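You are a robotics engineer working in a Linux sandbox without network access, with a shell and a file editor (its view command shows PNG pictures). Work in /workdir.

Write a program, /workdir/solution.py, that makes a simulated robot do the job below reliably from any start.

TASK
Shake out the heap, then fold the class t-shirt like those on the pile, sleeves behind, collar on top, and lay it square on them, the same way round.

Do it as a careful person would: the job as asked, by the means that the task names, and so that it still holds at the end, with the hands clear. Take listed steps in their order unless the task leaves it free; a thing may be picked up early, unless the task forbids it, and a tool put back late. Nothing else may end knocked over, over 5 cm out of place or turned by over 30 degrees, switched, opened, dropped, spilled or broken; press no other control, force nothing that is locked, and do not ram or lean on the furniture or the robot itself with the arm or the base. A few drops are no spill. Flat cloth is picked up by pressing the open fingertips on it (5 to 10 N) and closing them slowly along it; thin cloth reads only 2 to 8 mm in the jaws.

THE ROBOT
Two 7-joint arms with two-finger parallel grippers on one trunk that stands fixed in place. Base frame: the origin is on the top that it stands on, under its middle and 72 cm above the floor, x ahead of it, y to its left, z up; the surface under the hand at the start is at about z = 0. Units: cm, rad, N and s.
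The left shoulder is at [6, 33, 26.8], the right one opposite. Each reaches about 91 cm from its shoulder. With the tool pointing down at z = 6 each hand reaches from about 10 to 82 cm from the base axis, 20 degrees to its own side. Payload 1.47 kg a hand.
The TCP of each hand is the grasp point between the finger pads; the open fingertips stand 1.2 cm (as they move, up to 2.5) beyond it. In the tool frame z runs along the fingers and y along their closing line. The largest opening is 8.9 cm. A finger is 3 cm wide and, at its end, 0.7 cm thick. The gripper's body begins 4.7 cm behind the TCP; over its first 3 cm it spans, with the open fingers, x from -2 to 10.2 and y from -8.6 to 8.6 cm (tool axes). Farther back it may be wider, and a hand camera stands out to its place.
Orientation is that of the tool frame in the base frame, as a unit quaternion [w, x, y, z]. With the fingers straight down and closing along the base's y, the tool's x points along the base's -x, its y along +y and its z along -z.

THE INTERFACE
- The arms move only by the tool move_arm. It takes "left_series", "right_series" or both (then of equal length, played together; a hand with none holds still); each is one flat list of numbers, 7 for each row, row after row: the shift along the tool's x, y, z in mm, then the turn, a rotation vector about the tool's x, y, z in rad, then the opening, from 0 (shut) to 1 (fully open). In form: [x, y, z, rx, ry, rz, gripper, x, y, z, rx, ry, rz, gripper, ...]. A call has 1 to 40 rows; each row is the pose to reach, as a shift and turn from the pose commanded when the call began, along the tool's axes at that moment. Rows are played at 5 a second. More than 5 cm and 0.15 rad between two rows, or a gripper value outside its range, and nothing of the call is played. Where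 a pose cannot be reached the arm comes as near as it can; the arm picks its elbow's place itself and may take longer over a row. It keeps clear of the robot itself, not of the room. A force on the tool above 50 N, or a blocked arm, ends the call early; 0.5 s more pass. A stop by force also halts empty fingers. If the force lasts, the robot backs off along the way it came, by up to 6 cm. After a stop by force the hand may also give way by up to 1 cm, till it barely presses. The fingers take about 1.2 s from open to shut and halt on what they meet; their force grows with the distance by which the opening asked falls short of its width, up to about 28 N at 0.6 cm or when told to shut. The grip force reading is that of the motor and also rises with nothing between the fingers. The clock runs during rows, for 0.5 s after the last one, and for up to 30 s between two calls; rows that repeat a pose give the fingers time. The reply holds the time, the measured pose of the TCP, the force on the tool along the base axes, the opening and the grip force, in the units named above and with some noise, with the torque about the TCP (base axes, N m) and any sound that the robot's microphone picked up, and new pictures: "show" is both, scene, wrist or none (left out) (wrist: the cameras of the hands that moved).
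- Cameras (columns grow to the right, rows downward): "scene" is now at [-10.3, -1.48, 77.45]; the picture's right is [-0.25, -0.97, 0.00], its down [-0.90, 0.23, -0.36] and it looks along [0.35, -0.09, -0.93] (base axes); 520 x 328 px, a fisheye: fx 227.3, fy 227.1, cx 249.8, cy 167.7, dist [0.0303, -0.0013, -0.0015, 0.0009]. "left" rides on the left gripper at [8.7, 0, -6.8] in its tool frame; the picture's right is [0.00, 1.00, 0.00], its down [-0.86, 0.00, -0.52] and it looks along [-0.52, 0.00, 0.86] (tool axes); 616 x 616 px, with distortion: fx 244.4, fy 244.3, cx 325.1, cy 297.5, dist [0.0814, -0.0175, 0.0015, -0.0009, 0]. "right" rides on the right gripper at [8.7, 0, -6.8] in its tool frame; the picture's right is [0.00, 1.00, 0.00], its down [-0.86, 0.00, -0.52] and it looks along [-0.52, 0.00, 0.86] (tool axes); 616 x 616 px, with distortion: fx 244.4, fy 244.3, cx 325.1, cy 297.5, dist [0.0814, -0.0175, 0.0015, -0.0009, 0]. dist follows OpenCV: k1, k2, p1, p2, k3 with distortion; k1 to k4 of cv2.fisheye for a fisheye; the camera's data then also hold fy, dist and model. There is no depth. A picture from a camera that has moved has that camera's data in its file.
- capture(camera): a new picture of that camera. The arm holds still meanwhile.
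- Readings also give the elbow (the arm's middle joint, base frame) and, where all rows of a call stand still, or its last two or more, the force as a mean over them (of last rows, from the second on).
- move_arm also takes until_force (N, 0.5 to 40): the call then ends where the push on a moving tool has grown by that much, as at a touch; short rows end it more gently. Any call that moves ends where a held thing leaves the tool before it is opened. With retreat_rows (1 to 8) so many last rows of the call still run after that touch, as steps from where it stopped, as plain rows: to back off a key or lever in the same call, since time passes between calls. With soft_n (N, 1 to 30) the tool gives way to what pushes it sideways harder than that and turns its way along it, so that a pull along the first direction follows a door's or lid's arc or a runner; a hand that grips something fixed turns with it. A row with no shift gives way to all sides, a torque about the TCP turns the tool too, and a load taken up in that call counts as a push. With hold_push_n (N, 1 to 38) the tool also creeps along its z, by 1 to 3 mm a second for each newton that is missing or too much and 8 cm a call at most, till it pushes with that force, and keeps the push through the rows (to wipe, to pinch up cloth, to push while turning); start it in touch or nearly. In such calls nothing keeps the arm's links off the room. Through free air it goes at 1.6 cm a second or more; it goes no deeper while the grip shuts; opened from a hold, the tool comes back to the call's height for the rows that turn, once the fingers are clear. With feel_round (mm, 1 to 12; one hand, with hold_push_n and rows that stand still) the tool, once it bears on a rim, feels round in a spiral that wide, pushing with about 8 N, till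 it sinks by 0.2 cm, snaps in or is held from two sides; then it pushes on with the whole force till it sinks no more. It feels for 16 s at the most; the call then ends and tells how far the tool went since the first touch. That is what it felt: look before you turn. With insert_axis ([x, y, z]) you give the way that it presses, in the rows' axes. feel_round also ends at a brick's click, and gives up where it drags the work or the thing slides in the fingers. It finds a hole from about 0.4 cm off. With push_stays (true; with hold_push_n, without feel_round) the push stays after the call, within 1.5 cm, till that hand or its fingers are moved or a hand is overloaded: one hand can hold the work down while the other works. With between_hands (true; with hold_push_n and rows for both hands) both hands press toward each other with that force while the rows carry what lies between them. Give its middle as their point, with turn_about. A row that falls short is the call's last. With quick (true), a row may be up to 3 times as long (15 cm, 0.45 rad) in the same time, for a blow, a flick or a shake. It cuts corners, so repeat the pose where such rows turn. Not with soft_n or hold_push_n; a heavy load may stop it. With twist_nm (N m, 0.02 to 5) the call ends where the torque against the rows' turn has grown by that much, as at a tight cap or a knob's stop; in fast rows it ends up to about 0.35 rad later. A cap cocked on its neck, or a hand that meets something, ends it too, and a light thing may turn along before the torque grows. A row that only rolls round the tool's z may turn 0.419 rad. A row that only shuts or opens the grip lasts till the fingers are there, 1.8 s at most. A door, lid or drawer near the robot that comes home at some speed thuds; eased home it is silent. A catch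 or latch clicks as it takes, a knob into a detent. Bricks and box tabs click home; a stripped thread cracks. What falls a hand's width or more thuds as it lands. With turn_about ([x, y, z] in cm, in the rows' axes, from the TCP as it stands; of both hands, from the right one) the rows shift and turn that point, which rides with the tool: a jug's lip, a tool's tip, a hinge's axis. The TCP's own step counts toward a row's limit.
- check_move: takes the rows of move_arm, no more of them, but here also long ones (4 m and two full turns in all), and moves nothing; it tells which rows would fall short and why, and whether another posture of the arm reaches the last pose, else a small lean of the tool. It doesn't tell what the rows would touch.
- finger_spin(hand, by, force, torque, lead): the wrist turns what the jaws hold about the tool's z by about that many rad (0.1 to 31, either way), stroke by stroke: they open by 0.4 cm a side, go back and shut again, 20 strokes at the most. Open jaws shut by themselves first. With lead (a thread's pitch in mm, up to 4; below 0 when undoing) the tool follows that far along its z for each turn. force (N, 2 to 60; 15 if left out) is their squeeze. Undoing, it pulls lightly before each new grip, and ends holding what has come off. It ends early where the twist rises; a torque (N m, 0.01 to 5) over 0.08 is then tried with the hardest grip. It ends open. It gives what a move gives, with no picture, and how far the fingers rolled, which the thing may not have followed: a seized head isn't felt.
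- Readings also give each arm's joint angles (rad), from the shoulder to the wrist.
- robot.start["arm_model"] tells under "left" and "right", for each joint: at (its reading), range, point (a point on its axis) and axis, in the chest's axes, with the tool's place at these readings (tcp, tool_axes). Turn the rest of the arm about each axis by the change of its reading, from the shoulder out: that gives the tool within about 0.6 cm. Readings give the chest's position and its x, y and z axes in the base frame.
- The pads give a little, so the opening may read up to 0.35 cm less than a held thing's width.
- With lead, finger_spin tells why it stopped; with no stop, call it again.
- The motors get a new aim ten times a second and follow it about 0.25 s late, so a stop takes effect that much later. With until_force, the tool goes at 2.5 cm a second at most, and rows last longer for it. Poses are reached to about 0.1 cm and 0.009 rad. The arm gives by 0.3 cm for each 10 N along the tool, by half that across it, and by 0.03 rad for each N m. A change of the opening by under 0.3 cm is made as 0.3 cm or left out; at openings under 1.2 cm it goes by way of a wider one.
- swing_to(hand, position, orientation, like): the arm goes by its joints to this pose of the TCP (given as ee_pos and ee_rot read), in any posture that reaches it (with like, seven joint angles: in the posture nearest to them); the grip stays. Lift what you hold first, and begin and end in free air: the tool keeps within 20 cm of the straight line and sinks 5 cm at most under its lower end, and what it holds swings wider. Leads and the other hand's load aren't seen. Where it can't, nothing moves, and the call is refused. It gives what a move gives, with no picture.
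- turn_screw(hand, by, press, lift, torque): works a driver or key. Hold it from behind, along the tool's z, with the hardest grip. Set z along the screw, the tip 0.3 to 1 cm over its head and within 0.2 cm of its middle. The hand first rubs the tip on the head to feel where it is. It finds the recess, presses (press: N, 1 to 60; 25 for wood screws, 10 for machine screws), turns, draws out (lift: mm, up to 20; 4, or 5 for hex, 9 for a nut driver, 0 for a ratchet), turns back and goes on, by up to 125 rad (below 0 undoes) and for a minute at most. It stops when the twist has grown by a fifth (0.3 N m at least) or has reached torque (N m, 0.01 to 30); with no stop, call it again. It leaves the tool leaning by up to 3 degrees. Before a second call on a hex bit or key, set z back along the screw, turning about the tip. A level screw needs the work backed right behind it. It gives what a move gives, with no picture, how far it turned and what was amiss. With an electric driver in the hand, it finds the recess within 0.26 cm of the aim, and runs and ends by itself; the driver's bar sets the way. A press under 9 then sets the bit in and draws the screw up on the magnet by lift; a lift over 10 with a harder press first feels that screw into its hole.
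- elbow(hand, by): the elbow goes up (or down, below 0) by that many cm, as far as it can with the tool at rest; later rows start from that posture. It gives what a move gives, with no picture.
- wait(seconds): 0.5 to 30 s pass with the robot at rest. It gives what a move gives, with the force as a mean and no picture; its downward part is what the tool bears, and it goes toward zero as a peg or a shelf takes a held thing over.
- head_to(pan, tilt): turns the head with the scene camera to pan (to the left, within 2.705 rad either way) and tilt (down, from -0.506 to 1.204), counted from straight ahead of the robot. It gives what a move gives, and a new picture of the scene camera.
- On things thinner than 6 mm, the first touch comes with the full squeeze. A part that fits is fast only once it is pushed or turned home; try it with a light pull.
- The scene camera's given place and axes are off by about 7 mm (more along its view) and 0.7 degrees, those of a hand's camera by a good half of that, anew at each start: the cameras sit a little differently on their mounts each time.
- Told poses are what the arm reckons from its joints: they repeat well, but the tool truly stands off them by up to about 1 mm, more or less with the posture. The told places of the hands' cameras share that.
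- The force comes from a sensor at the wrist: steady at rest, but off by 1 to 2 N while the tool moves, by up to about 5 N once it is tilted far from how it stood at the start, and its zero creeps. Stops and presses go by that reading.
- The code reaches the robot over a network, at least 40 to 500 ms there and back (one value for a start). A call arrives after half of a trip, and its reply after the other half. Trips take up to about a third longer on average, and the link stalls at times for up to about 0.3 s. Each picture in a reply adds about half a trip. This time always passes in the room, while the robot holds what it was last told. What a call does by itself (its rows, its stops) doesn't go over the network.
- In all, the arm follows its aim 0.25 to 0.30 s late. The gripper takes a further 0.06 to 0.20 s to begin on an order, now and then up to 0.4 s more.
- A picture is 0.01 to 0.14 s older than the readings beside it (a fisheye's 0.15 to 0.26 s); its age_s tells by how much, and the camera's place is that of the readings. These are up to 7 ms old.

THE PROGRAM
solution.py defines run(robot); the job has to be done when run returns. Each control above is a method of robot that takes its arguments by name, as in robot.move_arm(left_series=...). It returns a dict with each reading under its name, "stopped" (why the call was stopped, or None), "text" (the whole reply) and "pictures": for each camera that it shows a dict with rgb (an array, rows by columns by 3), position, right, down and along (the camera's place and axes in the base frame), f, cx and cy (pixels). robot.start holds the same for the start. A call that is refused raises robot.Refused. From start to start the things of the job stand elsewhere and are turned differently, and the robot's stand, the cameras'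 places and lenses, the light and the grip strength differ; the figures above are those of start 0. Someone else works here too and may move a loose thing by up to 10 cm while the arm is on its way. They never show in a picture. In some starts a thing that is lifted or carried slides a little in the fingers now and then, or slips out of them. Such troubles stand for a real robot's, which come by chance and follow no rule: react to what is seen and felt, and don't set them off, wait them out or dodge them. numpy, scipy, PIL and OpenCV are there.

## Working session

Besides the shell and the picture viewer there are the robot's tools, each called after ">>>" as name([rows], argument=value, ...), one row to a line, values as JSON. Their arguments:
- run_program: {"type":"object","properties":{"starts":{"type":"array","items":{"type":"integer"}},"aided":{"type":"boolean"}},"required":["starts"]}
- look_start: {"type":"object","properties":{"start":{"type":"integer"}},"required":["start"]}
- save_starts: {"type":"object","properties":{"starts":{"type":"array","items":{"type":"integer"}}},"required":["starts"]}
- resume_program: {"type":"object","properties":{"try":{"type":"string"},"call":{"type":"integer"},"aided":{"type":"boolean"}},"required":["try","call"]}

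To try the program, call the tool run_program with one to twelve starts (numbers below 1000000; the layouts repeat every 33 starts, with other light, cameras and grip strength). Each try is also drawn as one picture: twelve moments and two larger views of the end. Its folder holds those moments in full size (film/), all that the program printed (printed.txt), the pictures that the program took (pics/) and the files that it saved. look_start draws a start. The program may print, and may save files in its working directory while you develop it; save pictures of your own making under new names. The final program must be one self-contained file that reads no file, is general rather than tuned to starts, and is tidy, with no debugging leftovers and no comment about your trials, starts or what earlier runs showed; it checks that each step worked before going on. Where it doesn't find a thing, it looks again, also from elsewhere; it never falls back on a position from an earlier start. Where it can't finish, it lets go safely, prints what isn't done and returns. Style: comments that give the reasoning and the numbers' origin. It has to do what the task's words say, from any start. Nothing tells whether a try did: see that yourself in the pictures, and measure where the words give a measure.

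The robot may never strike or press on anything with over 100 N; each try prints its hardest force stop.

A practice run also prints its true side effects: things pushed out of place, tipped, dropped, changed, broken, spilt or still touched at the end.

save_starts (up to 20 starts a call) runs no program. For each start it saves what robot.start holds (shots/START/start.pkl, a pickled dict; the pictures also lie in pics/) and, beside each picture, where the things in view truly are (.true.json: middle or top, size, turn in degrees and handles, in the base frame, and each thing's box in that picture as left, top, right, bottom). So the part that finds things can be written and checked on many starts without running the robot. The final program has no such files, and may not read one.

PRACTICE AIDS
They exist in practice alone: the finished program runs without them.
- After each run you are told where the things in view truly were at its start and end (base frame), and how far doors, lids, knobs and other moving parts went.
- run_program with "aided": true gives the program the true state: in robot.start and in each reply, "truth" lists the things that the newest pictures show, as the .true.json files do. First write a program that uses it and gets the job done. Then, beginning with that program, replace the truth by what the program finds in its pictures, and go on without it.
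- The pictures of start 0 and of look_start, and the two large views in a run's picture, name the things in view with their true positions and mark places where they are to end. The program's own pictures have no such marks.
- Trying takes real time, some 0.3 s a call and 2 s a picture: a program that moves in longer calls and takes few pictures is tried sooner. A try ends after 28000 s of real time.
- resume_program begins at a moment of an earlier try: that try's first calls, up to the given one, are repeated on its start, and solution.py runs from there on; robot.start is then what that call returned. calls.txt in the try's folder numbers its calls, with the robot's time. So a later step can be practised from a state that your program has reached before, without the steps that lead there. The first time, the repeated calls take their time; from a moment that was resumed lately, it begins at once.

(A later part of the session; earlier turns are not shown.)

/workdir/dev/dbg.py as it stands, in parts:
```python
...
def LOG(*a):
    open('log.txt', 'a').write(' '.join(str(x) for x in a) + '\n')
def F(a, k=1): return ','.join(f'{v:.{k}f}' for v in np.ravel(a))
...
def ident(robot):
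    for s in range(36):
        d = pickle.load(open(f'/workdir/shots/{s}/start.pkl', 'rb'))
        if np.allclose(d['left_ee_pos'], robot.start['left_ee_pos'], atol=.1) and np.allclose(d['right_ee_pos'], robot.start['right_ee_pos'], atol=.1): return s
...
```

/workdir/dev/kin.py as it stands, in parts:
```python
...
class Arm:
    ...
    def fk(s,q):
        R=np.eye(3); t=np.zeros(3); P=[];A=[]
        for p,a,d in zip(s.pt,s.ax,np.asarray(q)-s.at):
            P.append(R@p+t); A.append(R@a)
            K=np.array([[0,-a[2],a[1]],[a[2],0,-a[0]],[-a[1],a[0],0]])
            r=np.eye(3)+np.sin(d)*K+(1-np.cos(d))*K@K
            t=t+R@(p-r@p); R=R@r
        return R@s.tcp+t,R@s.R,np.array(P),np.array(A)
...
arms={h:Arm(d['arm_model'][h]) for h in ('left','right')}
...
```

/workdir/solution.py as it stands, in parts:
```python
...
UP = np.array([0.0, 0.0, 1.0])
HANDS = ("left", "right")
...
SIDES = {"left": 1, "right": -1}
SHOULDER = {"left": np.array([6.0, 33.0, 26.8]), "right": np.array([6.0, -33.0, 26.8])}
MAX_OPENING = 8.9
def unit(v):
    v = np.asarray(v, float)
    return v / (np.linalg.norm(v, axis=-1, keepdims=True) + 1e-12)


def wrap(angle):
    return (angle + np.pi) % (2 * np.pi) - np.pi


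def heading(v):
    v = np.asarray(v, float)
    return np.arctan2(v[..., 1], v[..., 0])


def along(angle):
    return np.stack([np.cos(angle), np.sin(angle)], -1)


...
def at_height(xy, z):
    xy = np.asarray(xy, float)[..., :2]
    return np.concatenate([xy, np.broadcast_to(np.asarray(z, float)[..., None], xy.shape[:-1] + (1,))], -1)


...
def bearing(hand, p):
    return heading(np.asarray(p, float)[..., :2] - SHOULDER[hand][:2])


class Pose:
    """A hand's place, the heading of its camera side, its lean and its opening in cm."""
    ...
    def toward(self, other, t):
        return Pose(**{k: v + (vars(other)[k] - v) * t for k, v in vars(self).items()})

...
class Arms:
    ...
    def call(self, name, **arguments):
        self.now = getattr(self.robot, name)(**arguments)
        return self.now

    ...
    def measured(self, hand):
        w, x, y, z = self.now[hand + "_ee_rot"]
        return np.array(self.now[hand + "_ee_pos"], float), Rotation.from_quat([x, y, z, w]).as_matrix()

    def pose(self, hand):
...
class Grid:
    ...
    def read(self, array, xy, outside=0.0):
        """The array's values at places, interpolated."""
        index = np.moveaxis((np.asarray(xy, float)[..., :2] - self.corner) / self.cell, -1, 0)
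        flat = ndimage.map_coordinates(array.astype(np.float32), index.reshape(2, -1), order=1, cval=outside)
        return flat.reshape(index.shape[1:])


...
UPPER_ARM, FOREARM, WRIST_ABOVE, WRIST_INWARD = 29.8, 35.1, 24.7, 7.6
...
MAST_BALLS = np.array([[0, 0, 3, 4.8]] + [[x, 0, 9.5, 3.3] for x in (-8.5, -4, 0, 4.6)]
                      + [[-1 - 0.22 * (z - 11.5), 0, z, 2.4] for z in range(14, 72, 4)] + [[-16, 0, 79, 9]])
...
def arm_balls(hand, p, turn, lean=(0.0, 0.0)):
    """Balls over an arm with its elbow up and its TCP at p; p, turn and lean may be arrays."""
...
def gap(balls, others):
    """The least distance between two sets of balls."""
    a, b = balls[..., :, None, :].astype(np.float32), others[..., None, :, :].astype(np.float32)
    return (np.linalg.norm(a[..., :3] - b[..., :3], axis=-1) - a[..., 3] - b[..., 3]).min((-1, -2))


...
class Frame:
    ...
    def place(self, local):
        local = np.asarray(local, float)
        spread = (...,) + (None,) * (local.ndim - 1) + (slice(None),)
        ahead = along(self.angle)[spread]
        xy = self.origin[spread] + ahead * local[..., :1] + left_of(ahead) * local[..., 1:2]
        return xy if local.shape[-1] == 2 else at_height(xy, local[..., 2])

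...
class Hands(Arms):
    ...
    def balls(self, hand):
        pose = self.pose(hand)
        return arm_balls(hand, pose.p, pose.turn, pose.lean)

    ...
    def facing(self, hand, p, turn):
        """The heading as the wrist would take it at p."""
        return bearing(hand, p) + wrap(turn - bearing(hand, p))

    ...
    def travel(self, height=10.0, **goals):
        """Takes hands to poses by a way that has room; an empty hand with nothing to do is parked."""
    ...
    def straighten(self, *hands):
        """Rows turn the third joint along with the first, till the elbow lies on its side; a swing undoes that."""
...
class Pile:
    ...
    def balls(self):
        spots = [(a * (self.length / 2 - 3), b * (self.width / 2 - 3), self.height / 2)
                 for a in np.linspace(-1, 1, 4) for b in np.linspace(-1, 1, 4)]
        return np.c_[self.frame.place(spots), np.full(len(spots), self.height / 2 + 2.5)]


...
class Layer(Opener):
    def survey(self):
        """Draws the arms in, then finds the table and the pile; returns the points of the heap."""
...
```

View /workdir/v/a.jpg

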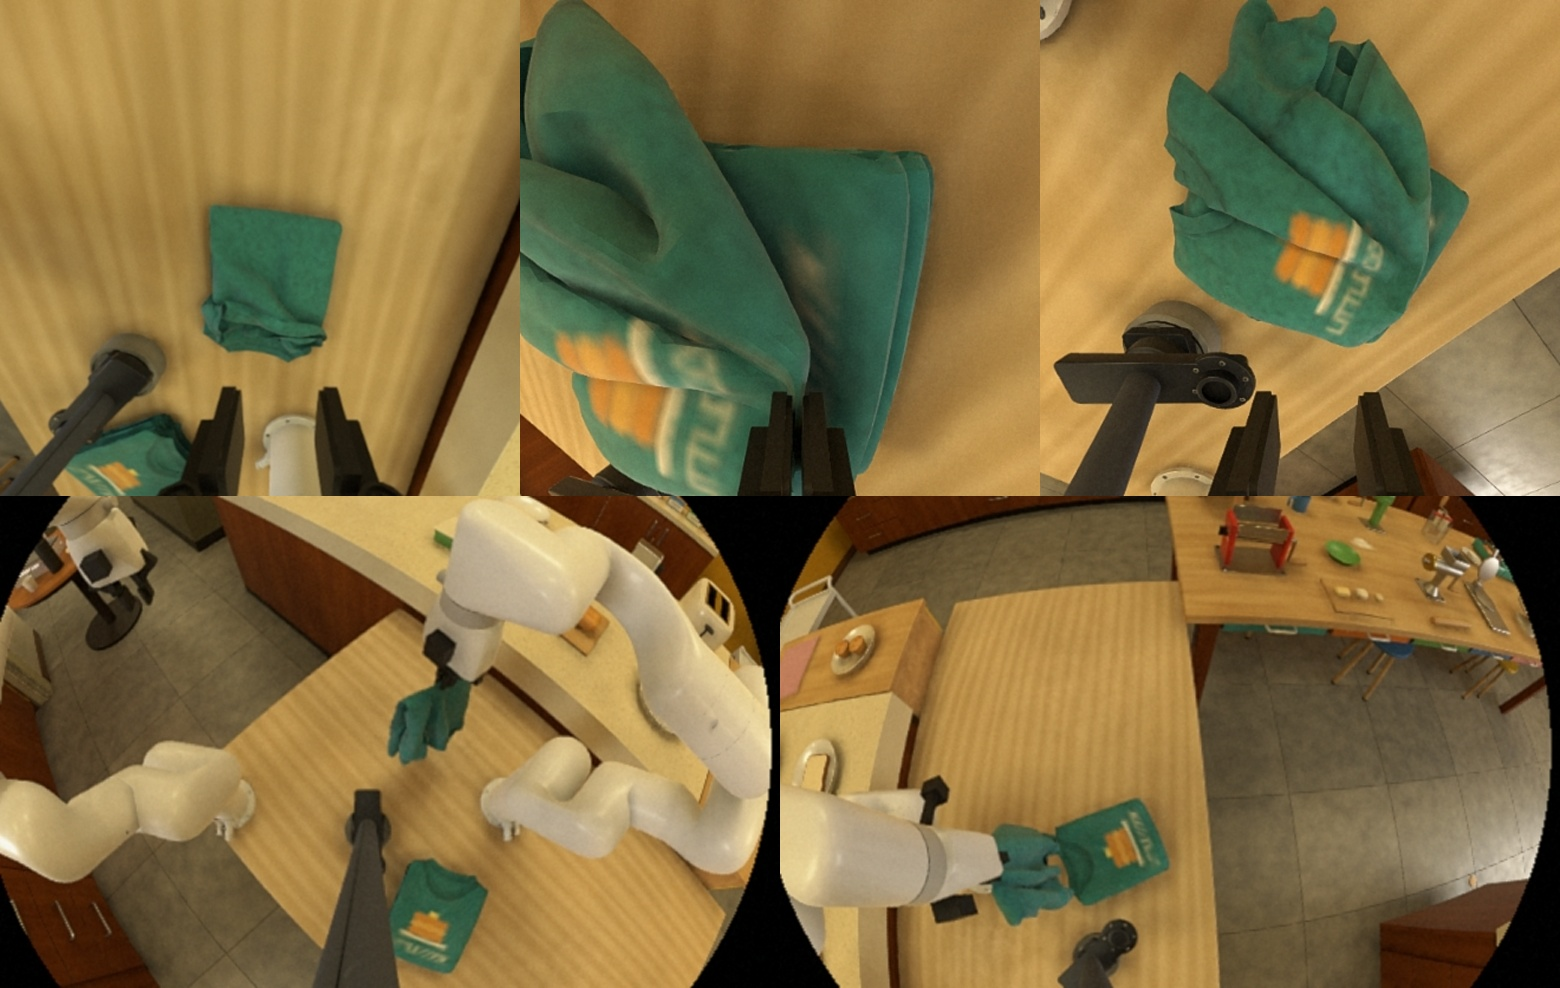

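```bash
cd /workdir; cat > dev/e11.py <<'E'

import re
def posture(hand, pose, swivel):
    S = SHOULDER[hand]; R = pose.axes(); z = R[:, 2]; A = pose.p - WRIST_ABOVE * z; E = S + 20 * UP
    for _ in range(5):
        W = A + WRIST_INWARD * unit((E - A) - ((E - A) @ z) * z); d = np.linalg.norm(W - S); n = (W - S) / d
        a = np.clip((UPPER_ARM ** 2 + d * d - FOREARM ** 2) / (2 * d), -UPPER_ARM, UPPER_ARM - .1); up = unit(UP - n * n[2])
        E = S + a * n + np.sqrt(UPPER_ARM ** 2 - a * a) * (up * np.cos(swivel) - SIDES[hand] * np.cross(up, n) * np.sin(swivel))
    u, f = unit(E - S), unit(W - E); y = unit(np.cross(u, f))
    F3 = Rotation.from_matrix(np.c_[np.cross(y, u), y, u]) * Rotation.from_rotvec([0, -.177, 0])
    q1, q2, q3 = F3.as_euler('ZYZ')
    if abs(q3) > np.pi / 2 + .5 * abs(swivel): q1, q2, q3 = wrap(q1 + np.pi), -q2, wrap(q3 + np.pi)
    q4 = np.arccos(u @ f) + .4
    q5, q6, q7 = ((F3 * Rotation.from_rotvec([0, q4, 0])).inv() * Rotation.from_matrix(R * [-1, -1, 1])).as_euler('ZYZ')
    s = -SIDES[hand]
    return [float(q) for q in (s * q1, q2, s * q3, q4, s * q5, q6, s * q7)]
def check(j, rows):
    series = {}
    for hand, poses in rows.items():
        p, axes = j.measured(hand); n = []
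        for q in poses: n += [*(10 * axes.T @ (q.p - p)), *Rotation.from_matrix(axes.T @ q.axes()).as_rotvec(), np.clip(q.opening / MAX_OPENING, 0, 1)]
        series[hand + '_series'] = [round(float(x), 4) for x in n]
    try: r = j.robot.check_move(**series)
    except j.robot.Refused as e: return -1, str(e)[:150]
    if not hasattr(j, 'told'): j.told = 1; LOG('KEYS', list(r), repr(r['text'][:600]))
    m = re.findall(r'(left|right) hand would fall short.*?\(row (\d+): (.*?)[;(]', r['text'])
    if not m: return 99, ''
    m = min(m, key=lambda x: int(x[1])); return int(m[1]) - 1, m[0][0] + ':' + m[2].replace('the arm would meet the ', '').replace(' at its end ', '').replace("robot's ", '')
def sweep(j, ends, lead=3):
    rows = {}
    for h, (a, b) in ends.items():
        now = j.pose(h); rows[h] = [now.toward(a, t) for t in np.linspace(0, 1, lead + 1)[1:-1]] + [a.toward(b, t) for t in np.linspace(0, 1, 31)]
    k, why = check(j, rows); return (k - lead + 1) / 30 if 0 <= k < 99 else None, why
def swing(j, h, pose, swivel):
    x, y, z, w = Rotation.from_matrix(pose.axes()).as_quat(); like = posture(h, pose, swivel); LOG('like', F(like))
    try: j.call('swing_to', hand=h, position=[float(v) for v in pose.p], orientation=[float(v) for v in (w, x, y, z)], like=like)
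    except j.robot.Refused as e: LOG('refused', str(e)[:200])
@guarded
def run(robot):
    j = Layer(robot); sid = ident(robot); heap = j.survey(); p = j.pile; f = p.frame; H = 6.3
    LOG('pile', F(f.origin), F(np.degrees(f.angle)))
    if sid in (1, 3, 4):
        park = {1: (24, .2, 46), 3: (38, .5, 42), 4: (30, 1.2, 46)}[sid]
        j.travel(left=Pose(at_height(SHOULDER['left'][:2] + park[0] * along(park[1]), park[2]), park[1], opening=3), right=Pose((32, -8, 25), .7, opening=3)); j.straighten(*HANDS)
        for b in (-.7, -1.1):
            for z in (3, 20, 40):
                line = f'A park{park} b{b} z{z}'
                for t in (-1.2, .4, 2.0, 3.5):
                    a, e = (Pose(at_height(SHOULDER['left'][:2] + r * along(b), z), t, opening=3) for r in (32, 8))
                    s, why = sweep(j, {'right': (a, e)})
                    q = a.toward(e, s or 0); line += f" | t{t} r{32 - 24 * s if s is not None else 0:.1f} {why} m{gap(arm_balls('right', q.p, q.turn), j.balls('left')):.1f}"
                LOG(line)
    if sid in (5, 6):
        j.travel(left=Pose((32, 15, 25), -.6, opening=3), right=Pose((32, -15, 25), .6, opening=3)); j.straighten(*HANDS)
        d = along(np.pi / 2 if sid == 5 else np.pi / 4)
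        for o in (0, 3, 6):
            for tl, tr in ((0, 0), (1, -1), (0, -1), (0, 2), (-1, -1), (-1, 0)):
                ends = {h: tuple(Pose(at_height((32, 0) + s * half * d, 5), j.facing(h, (32, 0), heading(d) + (t - 1) * np.pi / 2), opening=o) for half in (12, 3)) for (h, s), t in zip(SIDES.items(), (tl, tr))}
                s, why = sweep(j, ends); q = {h: ends[h][0].toward(ends[h][1], s or 0) for h in HANDS}
                LOG(f"B o{o} {tl},{tr} apart {24 - 18 * (s or 0):.1f} {why} m{gap(*(arm_balls(h, q[h].p, q[h].turn) for h in HANDS)):.1f}")
    if sid in (8, 9, 12):
        b = {8: -.4, 9: -1.5, 12: -2.5}[sid]; a0 = at_height(np.array([-3., 0]) + {8: 24, 9: 15, 12: 24}[sid] * along(b), 25)
        j.travel(right=Pose(a0, bearing('right', a0) + (1.5 if sid == 9 else 0), opening=3)); j.straighten(*HANDS)
        for z, o in ((3, 3), (3, 8.9), (9, 3), (16, 3), (30, 3)):
            line = f'C b{b} z{z} o{o}'
            for t in (0, 1, 2, -1):
                a, e = (Pose(at_height(np.array([-3., 0]) + r * along(b), z), j.facing('right', a0, b + t * np.pi / 2), opening=o) for r in (24 if sid != 9 else 16, 3))
                s, why = sweep(j, {'right': (a, e)}); q = a.toward(e, s or 0)
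                line += f" | t{t} {F(q.p[:2])} {why} m{gap(arm_balls('right', q.p, q.turn)[:-4], MAST_BALLS):.1f}"
            LOG(line)
    def hold(h, a, z, q, l, ld):
        xy = f.place([a, 7.7 * SIDES[h]]); return Pose(at_height(xy, z), j.facing(h, f.place([0, 7.7 * SIDES[h]]), f.angle + q * np.pi / 2), l * along(f.angle + np.radians(ld)))
    j.travel(left=hold('left', -11, 29, 0, 0, 0), right=hold('right', -11, 29, -1, 0, 0))
    swing(j, 'left', j.pose('left'), .5)
    for step in range(3):
        if step: j.call('elbow', hand='left', by=-8)
        LOG('elbow', F(j.now['left_elbow']))
        for tag, a, z in (('sling', 8.5, 9.5), ('fold', 10.5, 29)):
            for q in (0, -1, 2):
                line = f'D {tag} q{q}'
                for l, ld in ((0, 0), (.5, 0), (.9, 0), (.5, 35), (.8, 35)):
                    ends = {'left': (hold('left', -11, 29, q, l / 2, ld), hold('left', a, z, q, l, ld)), 'right': (hold('right', -11, 29, -1, l / 2, ld + 10), hold('right', a, z, -1, l, ld + 10))}
                    s, why = sweep(j, ends); line += f" | {l},{ld}: " + ('OK' if s is None and not why else f'{s or 0:.2f} {why}')
                LOG(line)
E
cat src/*.py dev/dbg.py dev/e11.py > solution.py; cd dev; python3 - <<'E'
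exec(open('../solution.py').read())
import kin
for h in HANDS:
  for sw in (0,.5,1.2):
    q=Pose((-20,3*SIDES[h],20),-1.*SIDES[h],(.3,-.2)); J=posture(h,q,sw); t,r,P,A=kin.arms[h].fk(J); print(h,F(J),F(t),np.abs(r-q.axes()).max().round(2),F(P[3]))
E
```

```text
left 2.5,-0.1,-0.0,2.3,-0.4,1.1,1.7 -20.3,3.5,19.8 0.0 4.9,32.2,56.5
left 1.1,-0.5,1.2,2.3,0.1,1.1,1.2 -19.9,2.9,20.0 0.0 -3.6,41.5,53.7
left -2.3,1.1,-1.9,2.3,0.7,1.3,0.7 -19.0,2.8,20.4 0.0 -14.8,48.6,41.3
right 2.3,0.1,0.0,2.0,-0.1,1.4,1.4 -20.1,-3.1,20.0 0.0 0.9,-27.7,55.6
right -2.6,0.5,-1.5,2.0,0.3,1.5,1.0 -19.6,-2.8,20.1 0.0 -8.0,-34.9,53.0
right -2.7,1.1,-1.8,2.0,0.7,1.7,0.6 -18.8,-2.8,20.3 0.0 -18.8,-39.6,41.9
```

```bash
cd /workdir; sed -i 's/    if abs(q3) > np.pi \/ 2 + .5 \* abs(swivel): /    if abs(q3) + .9 * abs(q1) > 1.9 * np.pi \/ 2: /' dev/e11.py; cat src/*.py dev/dbg.py dev/e11.py > solution.py; grep -n "1.9 \* np.pi" solution.py
```

```text
1184:    if abs(q3) + .9 * abs(q1) > 1.9 * np.pi / 2: q1, q2, q3 = wrap(q1 + np.pi), -q2, wrap(q3 + np.pi)
```

>>> run_program(starts=[1,3,4,5,6,8,9,12,15,10])

```text
start 1: the program ran to its end; ended at 53 s after 53 calls; force stops 0; side effects: none; picture: runs/011_start1/film.png
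truly, at the start (base frame, cm): teal class t-shirt middle [20.2, 1.6, 3.2], its own corners (two of the hem, then the upper outer ends) [[14.1, 6.7, 0.1], [20.0, 2.3, 0.1], [17.2, -9.0, 0.1], [21.4, 11.0, 0.1]], the middle of its top edge [24.9, -5.7, 0.5], 21% lying open
truly, at the end (base frame, cm): teal class t-shirt middle [20.2, 1.6, 3.2], its own corners (two of the hem, then the upper outer ends) [[14.1, 6.7, 0.1], [20.0, 2.3, 0.1], [17.2, -9.0, 0.1], [21.4, 11.0, 0.1]], the middle of its top edge [24.9, -5.7, 0.5], 21% lying open; folded class t-shirt middle [-26.2, -18.1, 5.2], turned -139.0 degrees; folded class t-shirt middle [-26.4, -18.4, 3.1], turned -138.0 degrees; folded class t-shirt middle [-26.5, -19.0, 1.0], turned -140.0 degrees

start 3: the program ran to its end; ended at 52 s after 51 calls; force stops 0; side effects: none; picture: runs/011_start3/film.png
truly, at the start (base frame, cm): teal class t-shirt middle [29.6, 9.5, 3.2], its own corners (two of the hem, then the upper outer ends) [[23.9, 15.0, 0.1], [29.4, 10.2, 0.1], [25.7, -0.9, 0.1], [31.5, 18.7, 0.1]], the middle of its top edge [33.6, 1.8, 0.5], 21% lying open
truly, at the end (base frame, cm): teal class t-shirt middle [29.6, 9.5, 3.2], its own corners (two of the hem, then the upper outer ends) [[23.9, 15.0, 0.1], [29.4, 10.2, 0.1], [25.7, -0.9, 0.1], [31.5, 18.7, 0.1]], the middle of its top edge [33.6, 1.8, 0.5], 21% lying open

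start 4: the program ran to its end; ended at 60 s after 57 calls; force stops 0; side effects: none; picture: runs/011_start4/film.png
truly, at the start (base frame, cm): teal class t-shirt middle [24.2, 5.4, 3.2], its own corners (two of the hem, then the upper outer ends) [[16.6, 7.9, 0.1], [23.7, 5.9, 0.1], [25.1, -5.6, 0.1], [21.9, 14.5, 0.1]], the middle of its top edge [31.1, 0.2, 0.5], 20% lying open
truly, at the end (base frame, cm): teal class t-shirt middle [24.2, 5.4, 3.2], its own corners (two of the hem, then the upper outer ends) [[16.6, 7.9, 0.1], [23.7, 5.9, 0.1], [25.1, -5.6, 0.1], [21.9, 14.5, 0.1]], the middle of its top edge [31.1, 0.2, 0.5], 20% lying open; folded class t-shirt middle [-18.4, -13.7, 5.2], turned -115.0 degrees; folded class t-shirt middle [-18.4, -13.9, 3.1], turned -115.0 degrees; folded class t-shirt middle [-18.1, -14.3, 1.0], turned -116.0 degrees

start 5: the program ran to its end; ended at 48 s after 45 calls; force stops 0; side effects: none; picture: runs/011_start5/film.png
truly, at the start (base frame, cm): teal class t-shirt middle [26.0, 4.0, 3.2], its own corners (two of the hem, then the upper outer ends) [[21.2, 10.3, 0.1], [26.0, 4.8, 0.1], [20.6, -5.6, 0.1], [29.3, 12.9, 0.1]], the middle of its top edge [28.9, -4.2, 0.5], 21% lying open
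truly, at the end (base frame, cm): teal class t-shirt middle [26.0, 4.0, 3.2], its own corners (two of the hem, then the upper outer ends) [[21.2, 10.3, 0.1], [26.0, 4.8, 0.1], [20.6, -5.6, 0.1], [29.3, 12.9, 0.1]], the middle of its top edge [28.9, -4.2, 0.5], 21% lying open

start 6: the program ran to its end; ended at 69 s after 144 calls; force stops 0; side effects: none; picture: runs/011_start6/film.png
truly, at the start (base frame, cm): teal class t-shirt middle [19.7, 10.1, 3.2], its own corners (two of the hem, then the upper outer ends) [[13.1, 14.5, 0.1], [19.4, 10.8, 0.1], [17.6, -0.8, 0.1], [20.0, 19.6, 0.1]], the middle of its top edge [25.0, 3.2, 0.5], 20% lying open
truly, at the end (base frame, cm): teal class t-shirt middle [19.7, 10.1, 3.2], its own corners (two of the hem, then the upper outer ends) [[13.1, 14.5, 0.1], [19.4, 10.8, 0.1], [17.6, -0.8, 0.1], [20.0, 19.6, 0.1]], the middle of its top edge [25.0, 3.2, 0.5], 20% lying open; folded class t-shirt middle [-24.4, -10.3, 5.2], turned -121.0 degrees; folded class t-shirt middle [-24.1, -10.2, 3.1], turned -120.0 degrees; folded class t-shirt middle [-23.8, -10.6, 1.0], turned -122.0 degrees

start 8: the program ran to its end; ended at 82 s after 146 calls; force stops 0; side effects: none; picture: runs/011_start8/film.png
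truly, at the start (base frame, cm): teal class t-shirt middle [18.1, 14.7, 3.2], its own corners (two of the hem, then the upper outer ends) [[12.9, 20.7, 0.1], [18.0, 15.4, 0.1], [13.4, 4.7, 0.1], [20.8, 23.8, 0.1]], the middle of its top edge [21.5, 6.7, 0.5], 21% lying open
truly, at the end (base frame, cm): teal class t-shirt middle [18.1, 14.7, 3.2], its own corners (two of the hem, then the upper outer ends) [[12.9, 20.7, 0.1], [18.0, 15.4, 0.1], [13.4, 4.7, 0.1], [20.8, 23.8, 0.1]], the middle of its top edge [21.5, 6.7, 0.5], 21% lying open; folded class t-shirt middle [-22.9, -9.5, 5.2], turned -103.0 degrees; folded class t-shirt middle [-23.2, -9.8, 3.1], turned -103.0 degrees; folded class t-shirt middle [-22.9, -10.2, 1.0], turned -104.0 degrees

start 9: the program ran to its end; ended at 91 s after 145 calls; force stops 0; side effects: none; picture: runs/011_start9/film.png
truly, at the start (base frame, cm): teal class t-shirt middle [16.9, 7.4, 3.2], its own corners (two of the hem, then the upper outer ends) [[10.5, 12.1, 0.1], [16.6, 8.1, 0.1], [14.4, -3.4, 0.1], [17.5, 16.8, 0.1]], the middle of its top edge [21.9, 0.3, 0.5], 21% lying open
truly, at the end (base frame, cm): teal class t-shirt middle [16.9, 7.4, 3.2], its own corners (two of the hem, then the upper outer ends) [[10.5, 12.1, 0.1], [16.6, 8.1, 0.1], [14.4, -3.4, 0.1], [17.5, 16.8, 0.1]], the middle of its top edge [21.9, 0.3, 0.5], 21% lying open; folded class t-shirt middle [-20.0, -7.4, 5.2], turned -129.0 degrees; folded class t-shirt middle [-19.5, -7.3, 3.1], turned -129.0 degrees; folded class t-shirt middle [-19.4, -7.9, 1.0], turned -130.0 degrees

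start 12: the program ran to its end; ended at 71 s after 139 calls; force stops 0; side effects: none; picture: runs/011_start12/film.png
truly, at the start (base frame, cm): teal class t-shirt middle [17.4, 10.4, 3.2], its own corners (two of the hem, then the upper outer ends) [[11.7, 15.9, 0.1], [17.2, 11.1, 0.1], [13.4, 0.1, 0.1], [19.4, 19.6, 0.1]], the middle of its top edge [21.3, 2.6, 0.5], 21% lying open
truly, at the end (base frame, cm): teal class t-shirt middle [17.4, 10.4, 3.2], its own corners (two of the hem, then the upper outer ends) [[11.7, 15.9, 0.1], [17.2, 11.1, 0.1], [13.4, 0.1, 0.1], [19.4, 19.6, 0.1]], the middle of its top edge [21.3, 2.6, 0.5], 21% lying open; folded class t-shirt middle [-19.3, -10.6, 5.2], turned -105.0 degrees; folded class t-shirt middle [-19.6, -10.9, 3.1], turned -104.0 degrees; folded class t-shirt middle [-19.3, -11.4, 1.0], turned -106.0 degrees

start 15: the program ran to its end; ended at 34 s after 21 calls; force stops 0; side effects: none; picture: runs/011_start15/film.png
truly, at the start (base frame, cm): teal class t-shirt middle [17.3, 8.0, 3.2], its own corners (two of the hem, then the upper outer ends) [[9.8, 10.4, 0.1], [16.8, 8.5, 0.1], [18.3, -3.0, 0.1], [15.0, 17.1, 0.1]], the middle of its top edge [24.3, 2.8, 0.5], 21% lying open
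truly, at the end (base frame, cm): teal class t-shirt middle [17.3, 8.0, 3.2], its own corners (two of the hem, then the upper outer ends) [[9.8, 10.4, 0.1], [16.8, 8.5, 0.1], [18.3, -3.0, 0.1], [15.0, 17.1, 0.1]], the middle of its top edge [24.3, 2.8, 0.5], 21% lying open; folded class t-shirt middle [-16.3, -10.3, 5.2], turned -141.0 degrees; folded class t-shirt middle [-16.6, -10.7, 3.1], turned -140.0 degrees; folded class t-shirt middle [-16.7, -11.3, 1.0], turned -142.0 degrees

start 10: the program ran to its end; ended at 101 s after 125 calls; force stops 0; side effects: none; picture: runs/011_start10/film.png
truly, at the start (base frame, cm): teal class t-shirt middle [16.6, 11.2, 3.2], its own corners (two of the hem, then the upper outer ends) [[9.7, 15.2, 0.1], [16.2, 11.9, 0.1], [15.3, 0.3, 0.1], [16.3, 20.7, 0.1]], the middle of its top edge [22.3, 4.7, 0.5], 21% lying open
truly, at the end (base frame, cm): teal class t-shirt middle [16.6, 11.2, 3.2], its own corners (two of the hem, then the upper outer ends) [[9.7, 15.2, 0.1], [16.2, 11.9, 0.1], [15.3, 0.3, 0.1], [16.3, 20.7, 0.1]], the middle of its top edge [22.3, 4.7, 0.5], 21% lying open; folded class t-shirt middle [-23.4, -3.1, 5.2], turned -156.0 degrees; folded class t-shirt middle [-23.5, -3.1, 3.1], turned -155.0 degrees; folded class t-shirt middle [-23.6, -3.5, 1.0], turned -157.0 degrees
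```

```bash
cd /workdir; for s in 1 3 4 5 6 8 9 12; do echo == $s; grep '^[ABC] \|KEYS\|Error\|Setback' runs/011_start$s/log.txt | cut -c1-700; done
```

```text
== 1
KEYS ['stopped', 'text', 'right hand would fall short', 'pictures'] "right hand would fall short: row 28, 29, 30, 31, 32, 33 (row 28: the arm would meet the robot's body; short by 0.5 cm and 0.0 rad; no clear posture reaches the last pose from here)"
A park(24, 0.2, 46) b-0.7 z3 | t-1.2 r12.0 r:body m-1.2 | t0.4 r13.6 r:body m-0.1 | t2.0 r16.0 r:body m-0.2 | t3.5 r13.6 r:body m0.1
A park(24, 0.2, 46) b-0.7 z20 | t-1.2 r11.2 r:other arm m-1.5 | t0.4 r11.2 r:other arm m-4.0 | t2.0 r15.2 r:other arm m-2.6 | t3.5 r14.4 r:other arm m-0.7
A park(24, 0.2, 46) b-0.7 z40 | t-1.2 r8.8 r:the arm is stretched m-2.9 | t0.4 r8.8 r:the arm is stretched m-2.9 | t2.0 r8.8 r:the arm is stretched m-2.9 | t3.5 r8.8 r:the arm is stretched m-2.9
A park(24, 0.2, 46) b-1.1 z3 | t-1.2 r12.8 r:other arm m-0.4 | t0.4 r13.6 r:body m-0.8 | t2.0 r16.8 r:body m-0.7 | t3.5 r13.6 r:body m-0.7
A park(24, 0.2, 46) b-1.1 z20 | t-1.2 r14.4 r:other arm m3.3 | t0.4 r15.2 r:other arm m-0.8 | t2.0 r19.2 r:other arm m0.1 | t3.5 r14.4 r:other arm m-1.5
A park(24, 0.2, 46) b-1.1 z40 | t-1.2 r0.0  m20.2 | t0.4 r0.0  m19.7 | t2.0 r0.0  m17.2 | t3.5 r0.0  m19.9
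    raise Setback(self.now["stopped"] or "a hand fell short of where it was sent")
<run_path>.Setback: a hand fell short of where it was sent
== 3
KEYS ['stopped', 'text', 'right hand would fall short', 'pictures'] 'right hand would fall short: row 24, 25, 26, 27, 28, 29, 30, 31, 32, 33 (row 24: the arm would meet the other arm; short by 0.4 cm and 0.0 rad; no clear posture reaches the last pose from here)'
A park(38, 0.5, 42) b-0.7 z3 | t-1.2 r15.2 r:other arm m2.0 | t0.4 r15.2 r:other arm m1.5 | t2.0 r16.0 r:body m-0.2 | t3.5 r15.2 r:other arm m1.6
A park(38, 0.5, 42) b-0.7 z20 | t-1.2 r16.0 r:other arm m3.0 | t0.4 r16.0 r:other arm m0.7 | t2.0 r16.8 r:other arm m-1.1 | t3.5 r16.8 r:other arm m1.6
A park(38, 0.5, 42) b-0.7 z40 | t-1.2 r12.0 r:other arm m0.2 | t0.4 r11.2 r:other arm m-1.6 | t2.0 r12.0 r:other arm m-2.7 | t3.5 r11.2 r:other arm m-1.4
A park(38, 0.5, 42) b-1.1 z3 | t-1.2 r16.8 r:other arm m3.6 | t0.4 r16.8 r:other arm m2.4 | t2.0 r16.8 r:other arm m-0.7 | t3.5 r16.8 r:other arm m2.4
A park(38, 0.5, 42) b-1.1 z20 | t-1.2 r19.2 r:other arm m6.3 | t0.4 r19.2 r:other arm m3.2 | t2.0 r24.0 r:other arm m4.9 | t3.5 r19.2 r:other arm m3.3
A park(38, 0.5, 42) b-1.1 z40 | t-1.2 r13.6 r:other arm m2.1 | t0.4 r14.4 r:other arm m-0.3 | t2.0 r13.6 r:other arm m-4.1 | t3.5 r14.4 r:other arm m-0.3
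    raise Setback("there is no room for the hands to pass")
<run_path>.Setback: there is no room for the hands to pass
== 4
KEYS ['stopped', 'text', 'right hand would fall short', 'pictures'] 'right hand would fall short: row 21, 22, 23, 24, 25, 26, 27, 28, 29, 30, 31, 32, 33 (row 21: the arm would meet the other arm; short by 0.4 cm and 0.0 rad; no clear posture reaches the last pose from here)'
A park(30, 1.2, 46) b-0.7 z3 | t-1.2 r17.6 r:other arm m4.4 | t0.4 r17.6 r:other arm m3.8 | t2.0 r17.6 r:other arm m1.3 | t3.5 r17.6 r:other arm m4.0
A park(30, 1.2, 46) b-0.7 z20 | t-1.2 r19.2 r:other arm m4.8 | t0.4 r18.4 r:other arm m3.1 | t2.0 r23.2 r:other arm m5.1 | t3.5 r19.2 r:other arm m4.0
A park(30, 1.2, 46) b-0.7 z40 | t-1.2 r15.2 r:other arm m0.8 | t0.4 r15.2 r:other arm m1.8 | t2.0 r15.2 r:other arm m0.6 | t3.5 r17.6 r:other arm m1.4
A park(30, 1.2, 46) b-1.1 z3 | t-1.2 r15.2 r:other arm m2.0 | t0.4 r15.2 r:other arm m0.8 | t2.0 r16.8 r:body m-0.7 | t3.5 r15.2 r:other arm m0.8
A park(30, 1.2, 46) b-1.1 z20 | t-1.2 r19.2 r:other arm m3.6 | t0.4 r20.0 r:other arm m3.3 | t2.0 r22.4 r:other arm m3.3 | t3.5 r19.2 r:other arm m2.5
A park(30, 1.2, 46) b-1.1 z40 | t-1.2 r16.8 r:other arm m-0.0 | t0.4 r16.8 r:other arm m-0.8 | t2.0 r17.6 r:other arm m-2.7 | t3.5 r17.6 r:other arm m-0.0
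    raise Setback(self.now["stopped"] or "a hand fell short of where it was sent")
<run_path>.Setback: a hand fell short of where it was sent
== 5
KEYS ['stopped', 'text', 'every row is in reach', 'pictures'] 'every row is in reach'
B o0 0,0 apart 24.0  m8.0
B o0 1,-1 apart 24.0  m13.6
B o0 0,-1 apart 24.0  m12.6
B o0 0,2 apart 24.0  m8.0
B o0 -1,-1 apart 24.0  m9.8
B o0 -1,0 apart 24.0  m4.9
B o3 0,0 apart 24.0  m8.0
B o3 1,-1 apart 24.0  m13.6
B o3 0,-1 apart 24.0  m12.6
B o3 0,2 apart 24.0  m8.0
B o3 -1,-1 apart 24.0  m9.8
B o3 -1,0 apart 24.0  m4.9
B o6 0,0 apart 24.0  m8.0
B o6 1,-1 apart 24.0  m13.6
B o6 0,-1 apart 24.0  m12.6
B o6 0,2 apart 24.0  m8.0
B o6 -1,-1 apart 24.0  m9.8
B o6 -1,0 apart 24.0  m4.9
    raise Setback("there is no room for the hands to pass")
<run_path>.Setback: there is no room for the hands to pass
== 6
KEYS ['stopped', 'text', 'every row is in reach', 'pictures'] 'every row is in reach'
B o0 0,0 apart 24.0  m8.0
B o0 1,-1 apart 24.0  m13.2
B o0 0,-1 apart 24.0  m12.6
B o0 0,2 apart 7.8 l:other arm m-6.6
B o0 -1,-1 apart 24.0  m9.8
B o0 -1,0 apart 24.0  m4.9
B o3 0,0 apart 24.0  m8.0
B o3 1,-1 apart 24.0  m13.2
B o3 0,-1 apart 24.0  m12.6
B o3 0,2 apart 7.8 l:other arm m-6.6
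B o3 -1,-1 apart 24.0  m9.8
B o3 -1,0 apart 24.0  m4.9
B o6 0,0 apart 24.0  m8.0
B o6 1,-1 apart 24.0  m13.2
B o6 0,-1 apart 24.0  m12.6
B o6 0,2 apart 7.8 l:other arm m-6.6
B o6 -1,-1 apart 24.0  m9.8
B o6 -1,0 apart 24.0  m4.9
== 8
KEYS ['stopped', 'text', 'right hand would fall short', 'pictures'] "right hand would fall short: row 24, 25, 26, 27, 28, 29, 30, 31, 32, 33 (row 24: the arm would meet the robot's body; short by 0.7 cm and 0.0 rad; no clear posture reaches the last pose from here)"
C b-0.4 z3 o3 | t0 5.6,-3.6 r:body m-3.7 | t1 8.1,-4.7 r:body m-3.5 | t2 10.7,-5.8 r:body m-3.8 | t-1 8.1,-4.7 r:body m-3.5
C b-0.4 z3 o8.9 | t0 5.6,-3.6 r:body m-3.7 | t1 8.1,-4.7 r:body m-3.5 | t2 10.7,-5.8 r:body m-3.8 | t-1 8.1,-4.7 r:body m-3.5
C b-0.4 z9 o3 | t0 4.3,-3.1 r:body m-2.8 | t1 6.2,-3.9 r:body m-1.7 | t2 8.8,-5.0 r:body m-1.3 | t-1 6.2,-3.9 r:body m-1.7
C b-0.4 z16 o3 | t0 3.0,-2.5 r:body m1.0 | t1 4.3,-3.1 r:body m-1.9 | t2 7.5,-4.4 r:body m-1.6 | t-1 4.3,-3.1 r:body m-1.9
C b-0.4 z30 o3 | t0 -0.2,-1.2 r:body m0.1 | t1 1.1,-1.7 r:body m-2.1 | t2 4.3,-3.1 r:body m-1.8 | t-1 1.1,-1.7 r:body m-2.1
== 9
KEYS ['stopped', 'text', 'right hand would fall short', 'pictures'] "right hand would fall short: row 24, 25, 26, 27, 28, 29, 30, 31, 32, 33 (row 24: the arm would meet the robot's body; short by 0.7 cm and 0.0 rad; no clear posture reaches the last pose from here)"
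C b-1.5 z3 o3 | t0 -2.5,-6.9 r:body m-0.5 | t1 -1.9,-16.0 r:joint 7 m4.9 | t2 -1.9,-16.0 r:body m1.8 | t-1 -2.4,-8.6 r:body m-2.4
C b-1.5 z3 o8.9 | t0 -2.5,-6.9 r:body m-0.5 | t1 -1.9,-16.0 r:joint 7 m4.9 | t2 -2.1,-12.1 r:body m-2.0 | t-1 -2.4,-8.6 r:body m-2.4
C b-1.5 z9 o3 | t0 -2.5,-6.9 r:body m-0.0 | t1 -1.9,-16.0 r:joint 1, 7 m5.7 | t2 -2.1,-12.5 r:body m-0.8 | t-1 -2.5,-7.7 r:body m-2.3
C b-1.5 z16 o3 | t0 -2.5,-6.9 r:body m0.4 | t1 -1.9,-16.0 r:joint 1, 7 m5.7 | t2 -2.1,-12.1 r:body m-1.1 | t-1 -2.4,-8.2 r:body m-1.9
C b-1.5 z30 o3 | t0 -2.8,-3.4 r:body m-2.3 | t1 -1.9,-16.0 r:joint 1, 7 m6.5 | t2 -2.7,-3.9 r:body m-2.0 | t-1 -2.6,-5.6 r:body m-1.7
== 12
KEYS ['stopped', 'text', 'right hand would fall short', 'pictures'] "right hand would fall short: row 28, 29, 30, 31, 32, 33 (row 28: the arm would meet the robot's body; short by 0.7 cm and 0.0 rad; no clear posture reaches the last pose from here)"
C b-2.5 z3 o3 | t0 -8.2,-3.9 r:body m-4.0 | t1 -8.2,-3.9 r:body m-5.1 | t2 -11.6,-6.4 r:body m-4.2 | t-1 -8.2,-3.9 r:body m-5.1
C b-2.5 z3 o8.9 | t0 -8.2,-3.9 r:body m-4.0 | t1 -8.2,-3.9 r:body m-5.1 | t2 -11.6,-6.4 r:body m-4.2 | t-1 -8.2,-3.9 r:body m-5.1
C b-2.5 z9 o3 | t0 -8.8,-4.3 r:body m-2.4 | t1 -9.3,-4.7 r:body m-1.9 | t2 -12.1,-6.8 r:body m-1.4 | t-1 -8.8,-4.3 r:body m-2.6
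C b-2.5 z16 o3 | t0 -9.9,-5.1 r:body m-1.9 | t1 -9.9,-5.1 r:body m-2.3 | t2 -13.3,-7.7 r:body m-0.9 | t-1 -9.3,-4.7 r:body m-3.0
C b-2.5 z30 o3 | t0 -11.0,-6.0 r:body m-1.5 | t1 -11.0,-6.0 r:body m-2.5 | t2 -14.9,-8.9 r:body m-1.1 | t-1 -11.0,-6.0 r:body m-2.5
```

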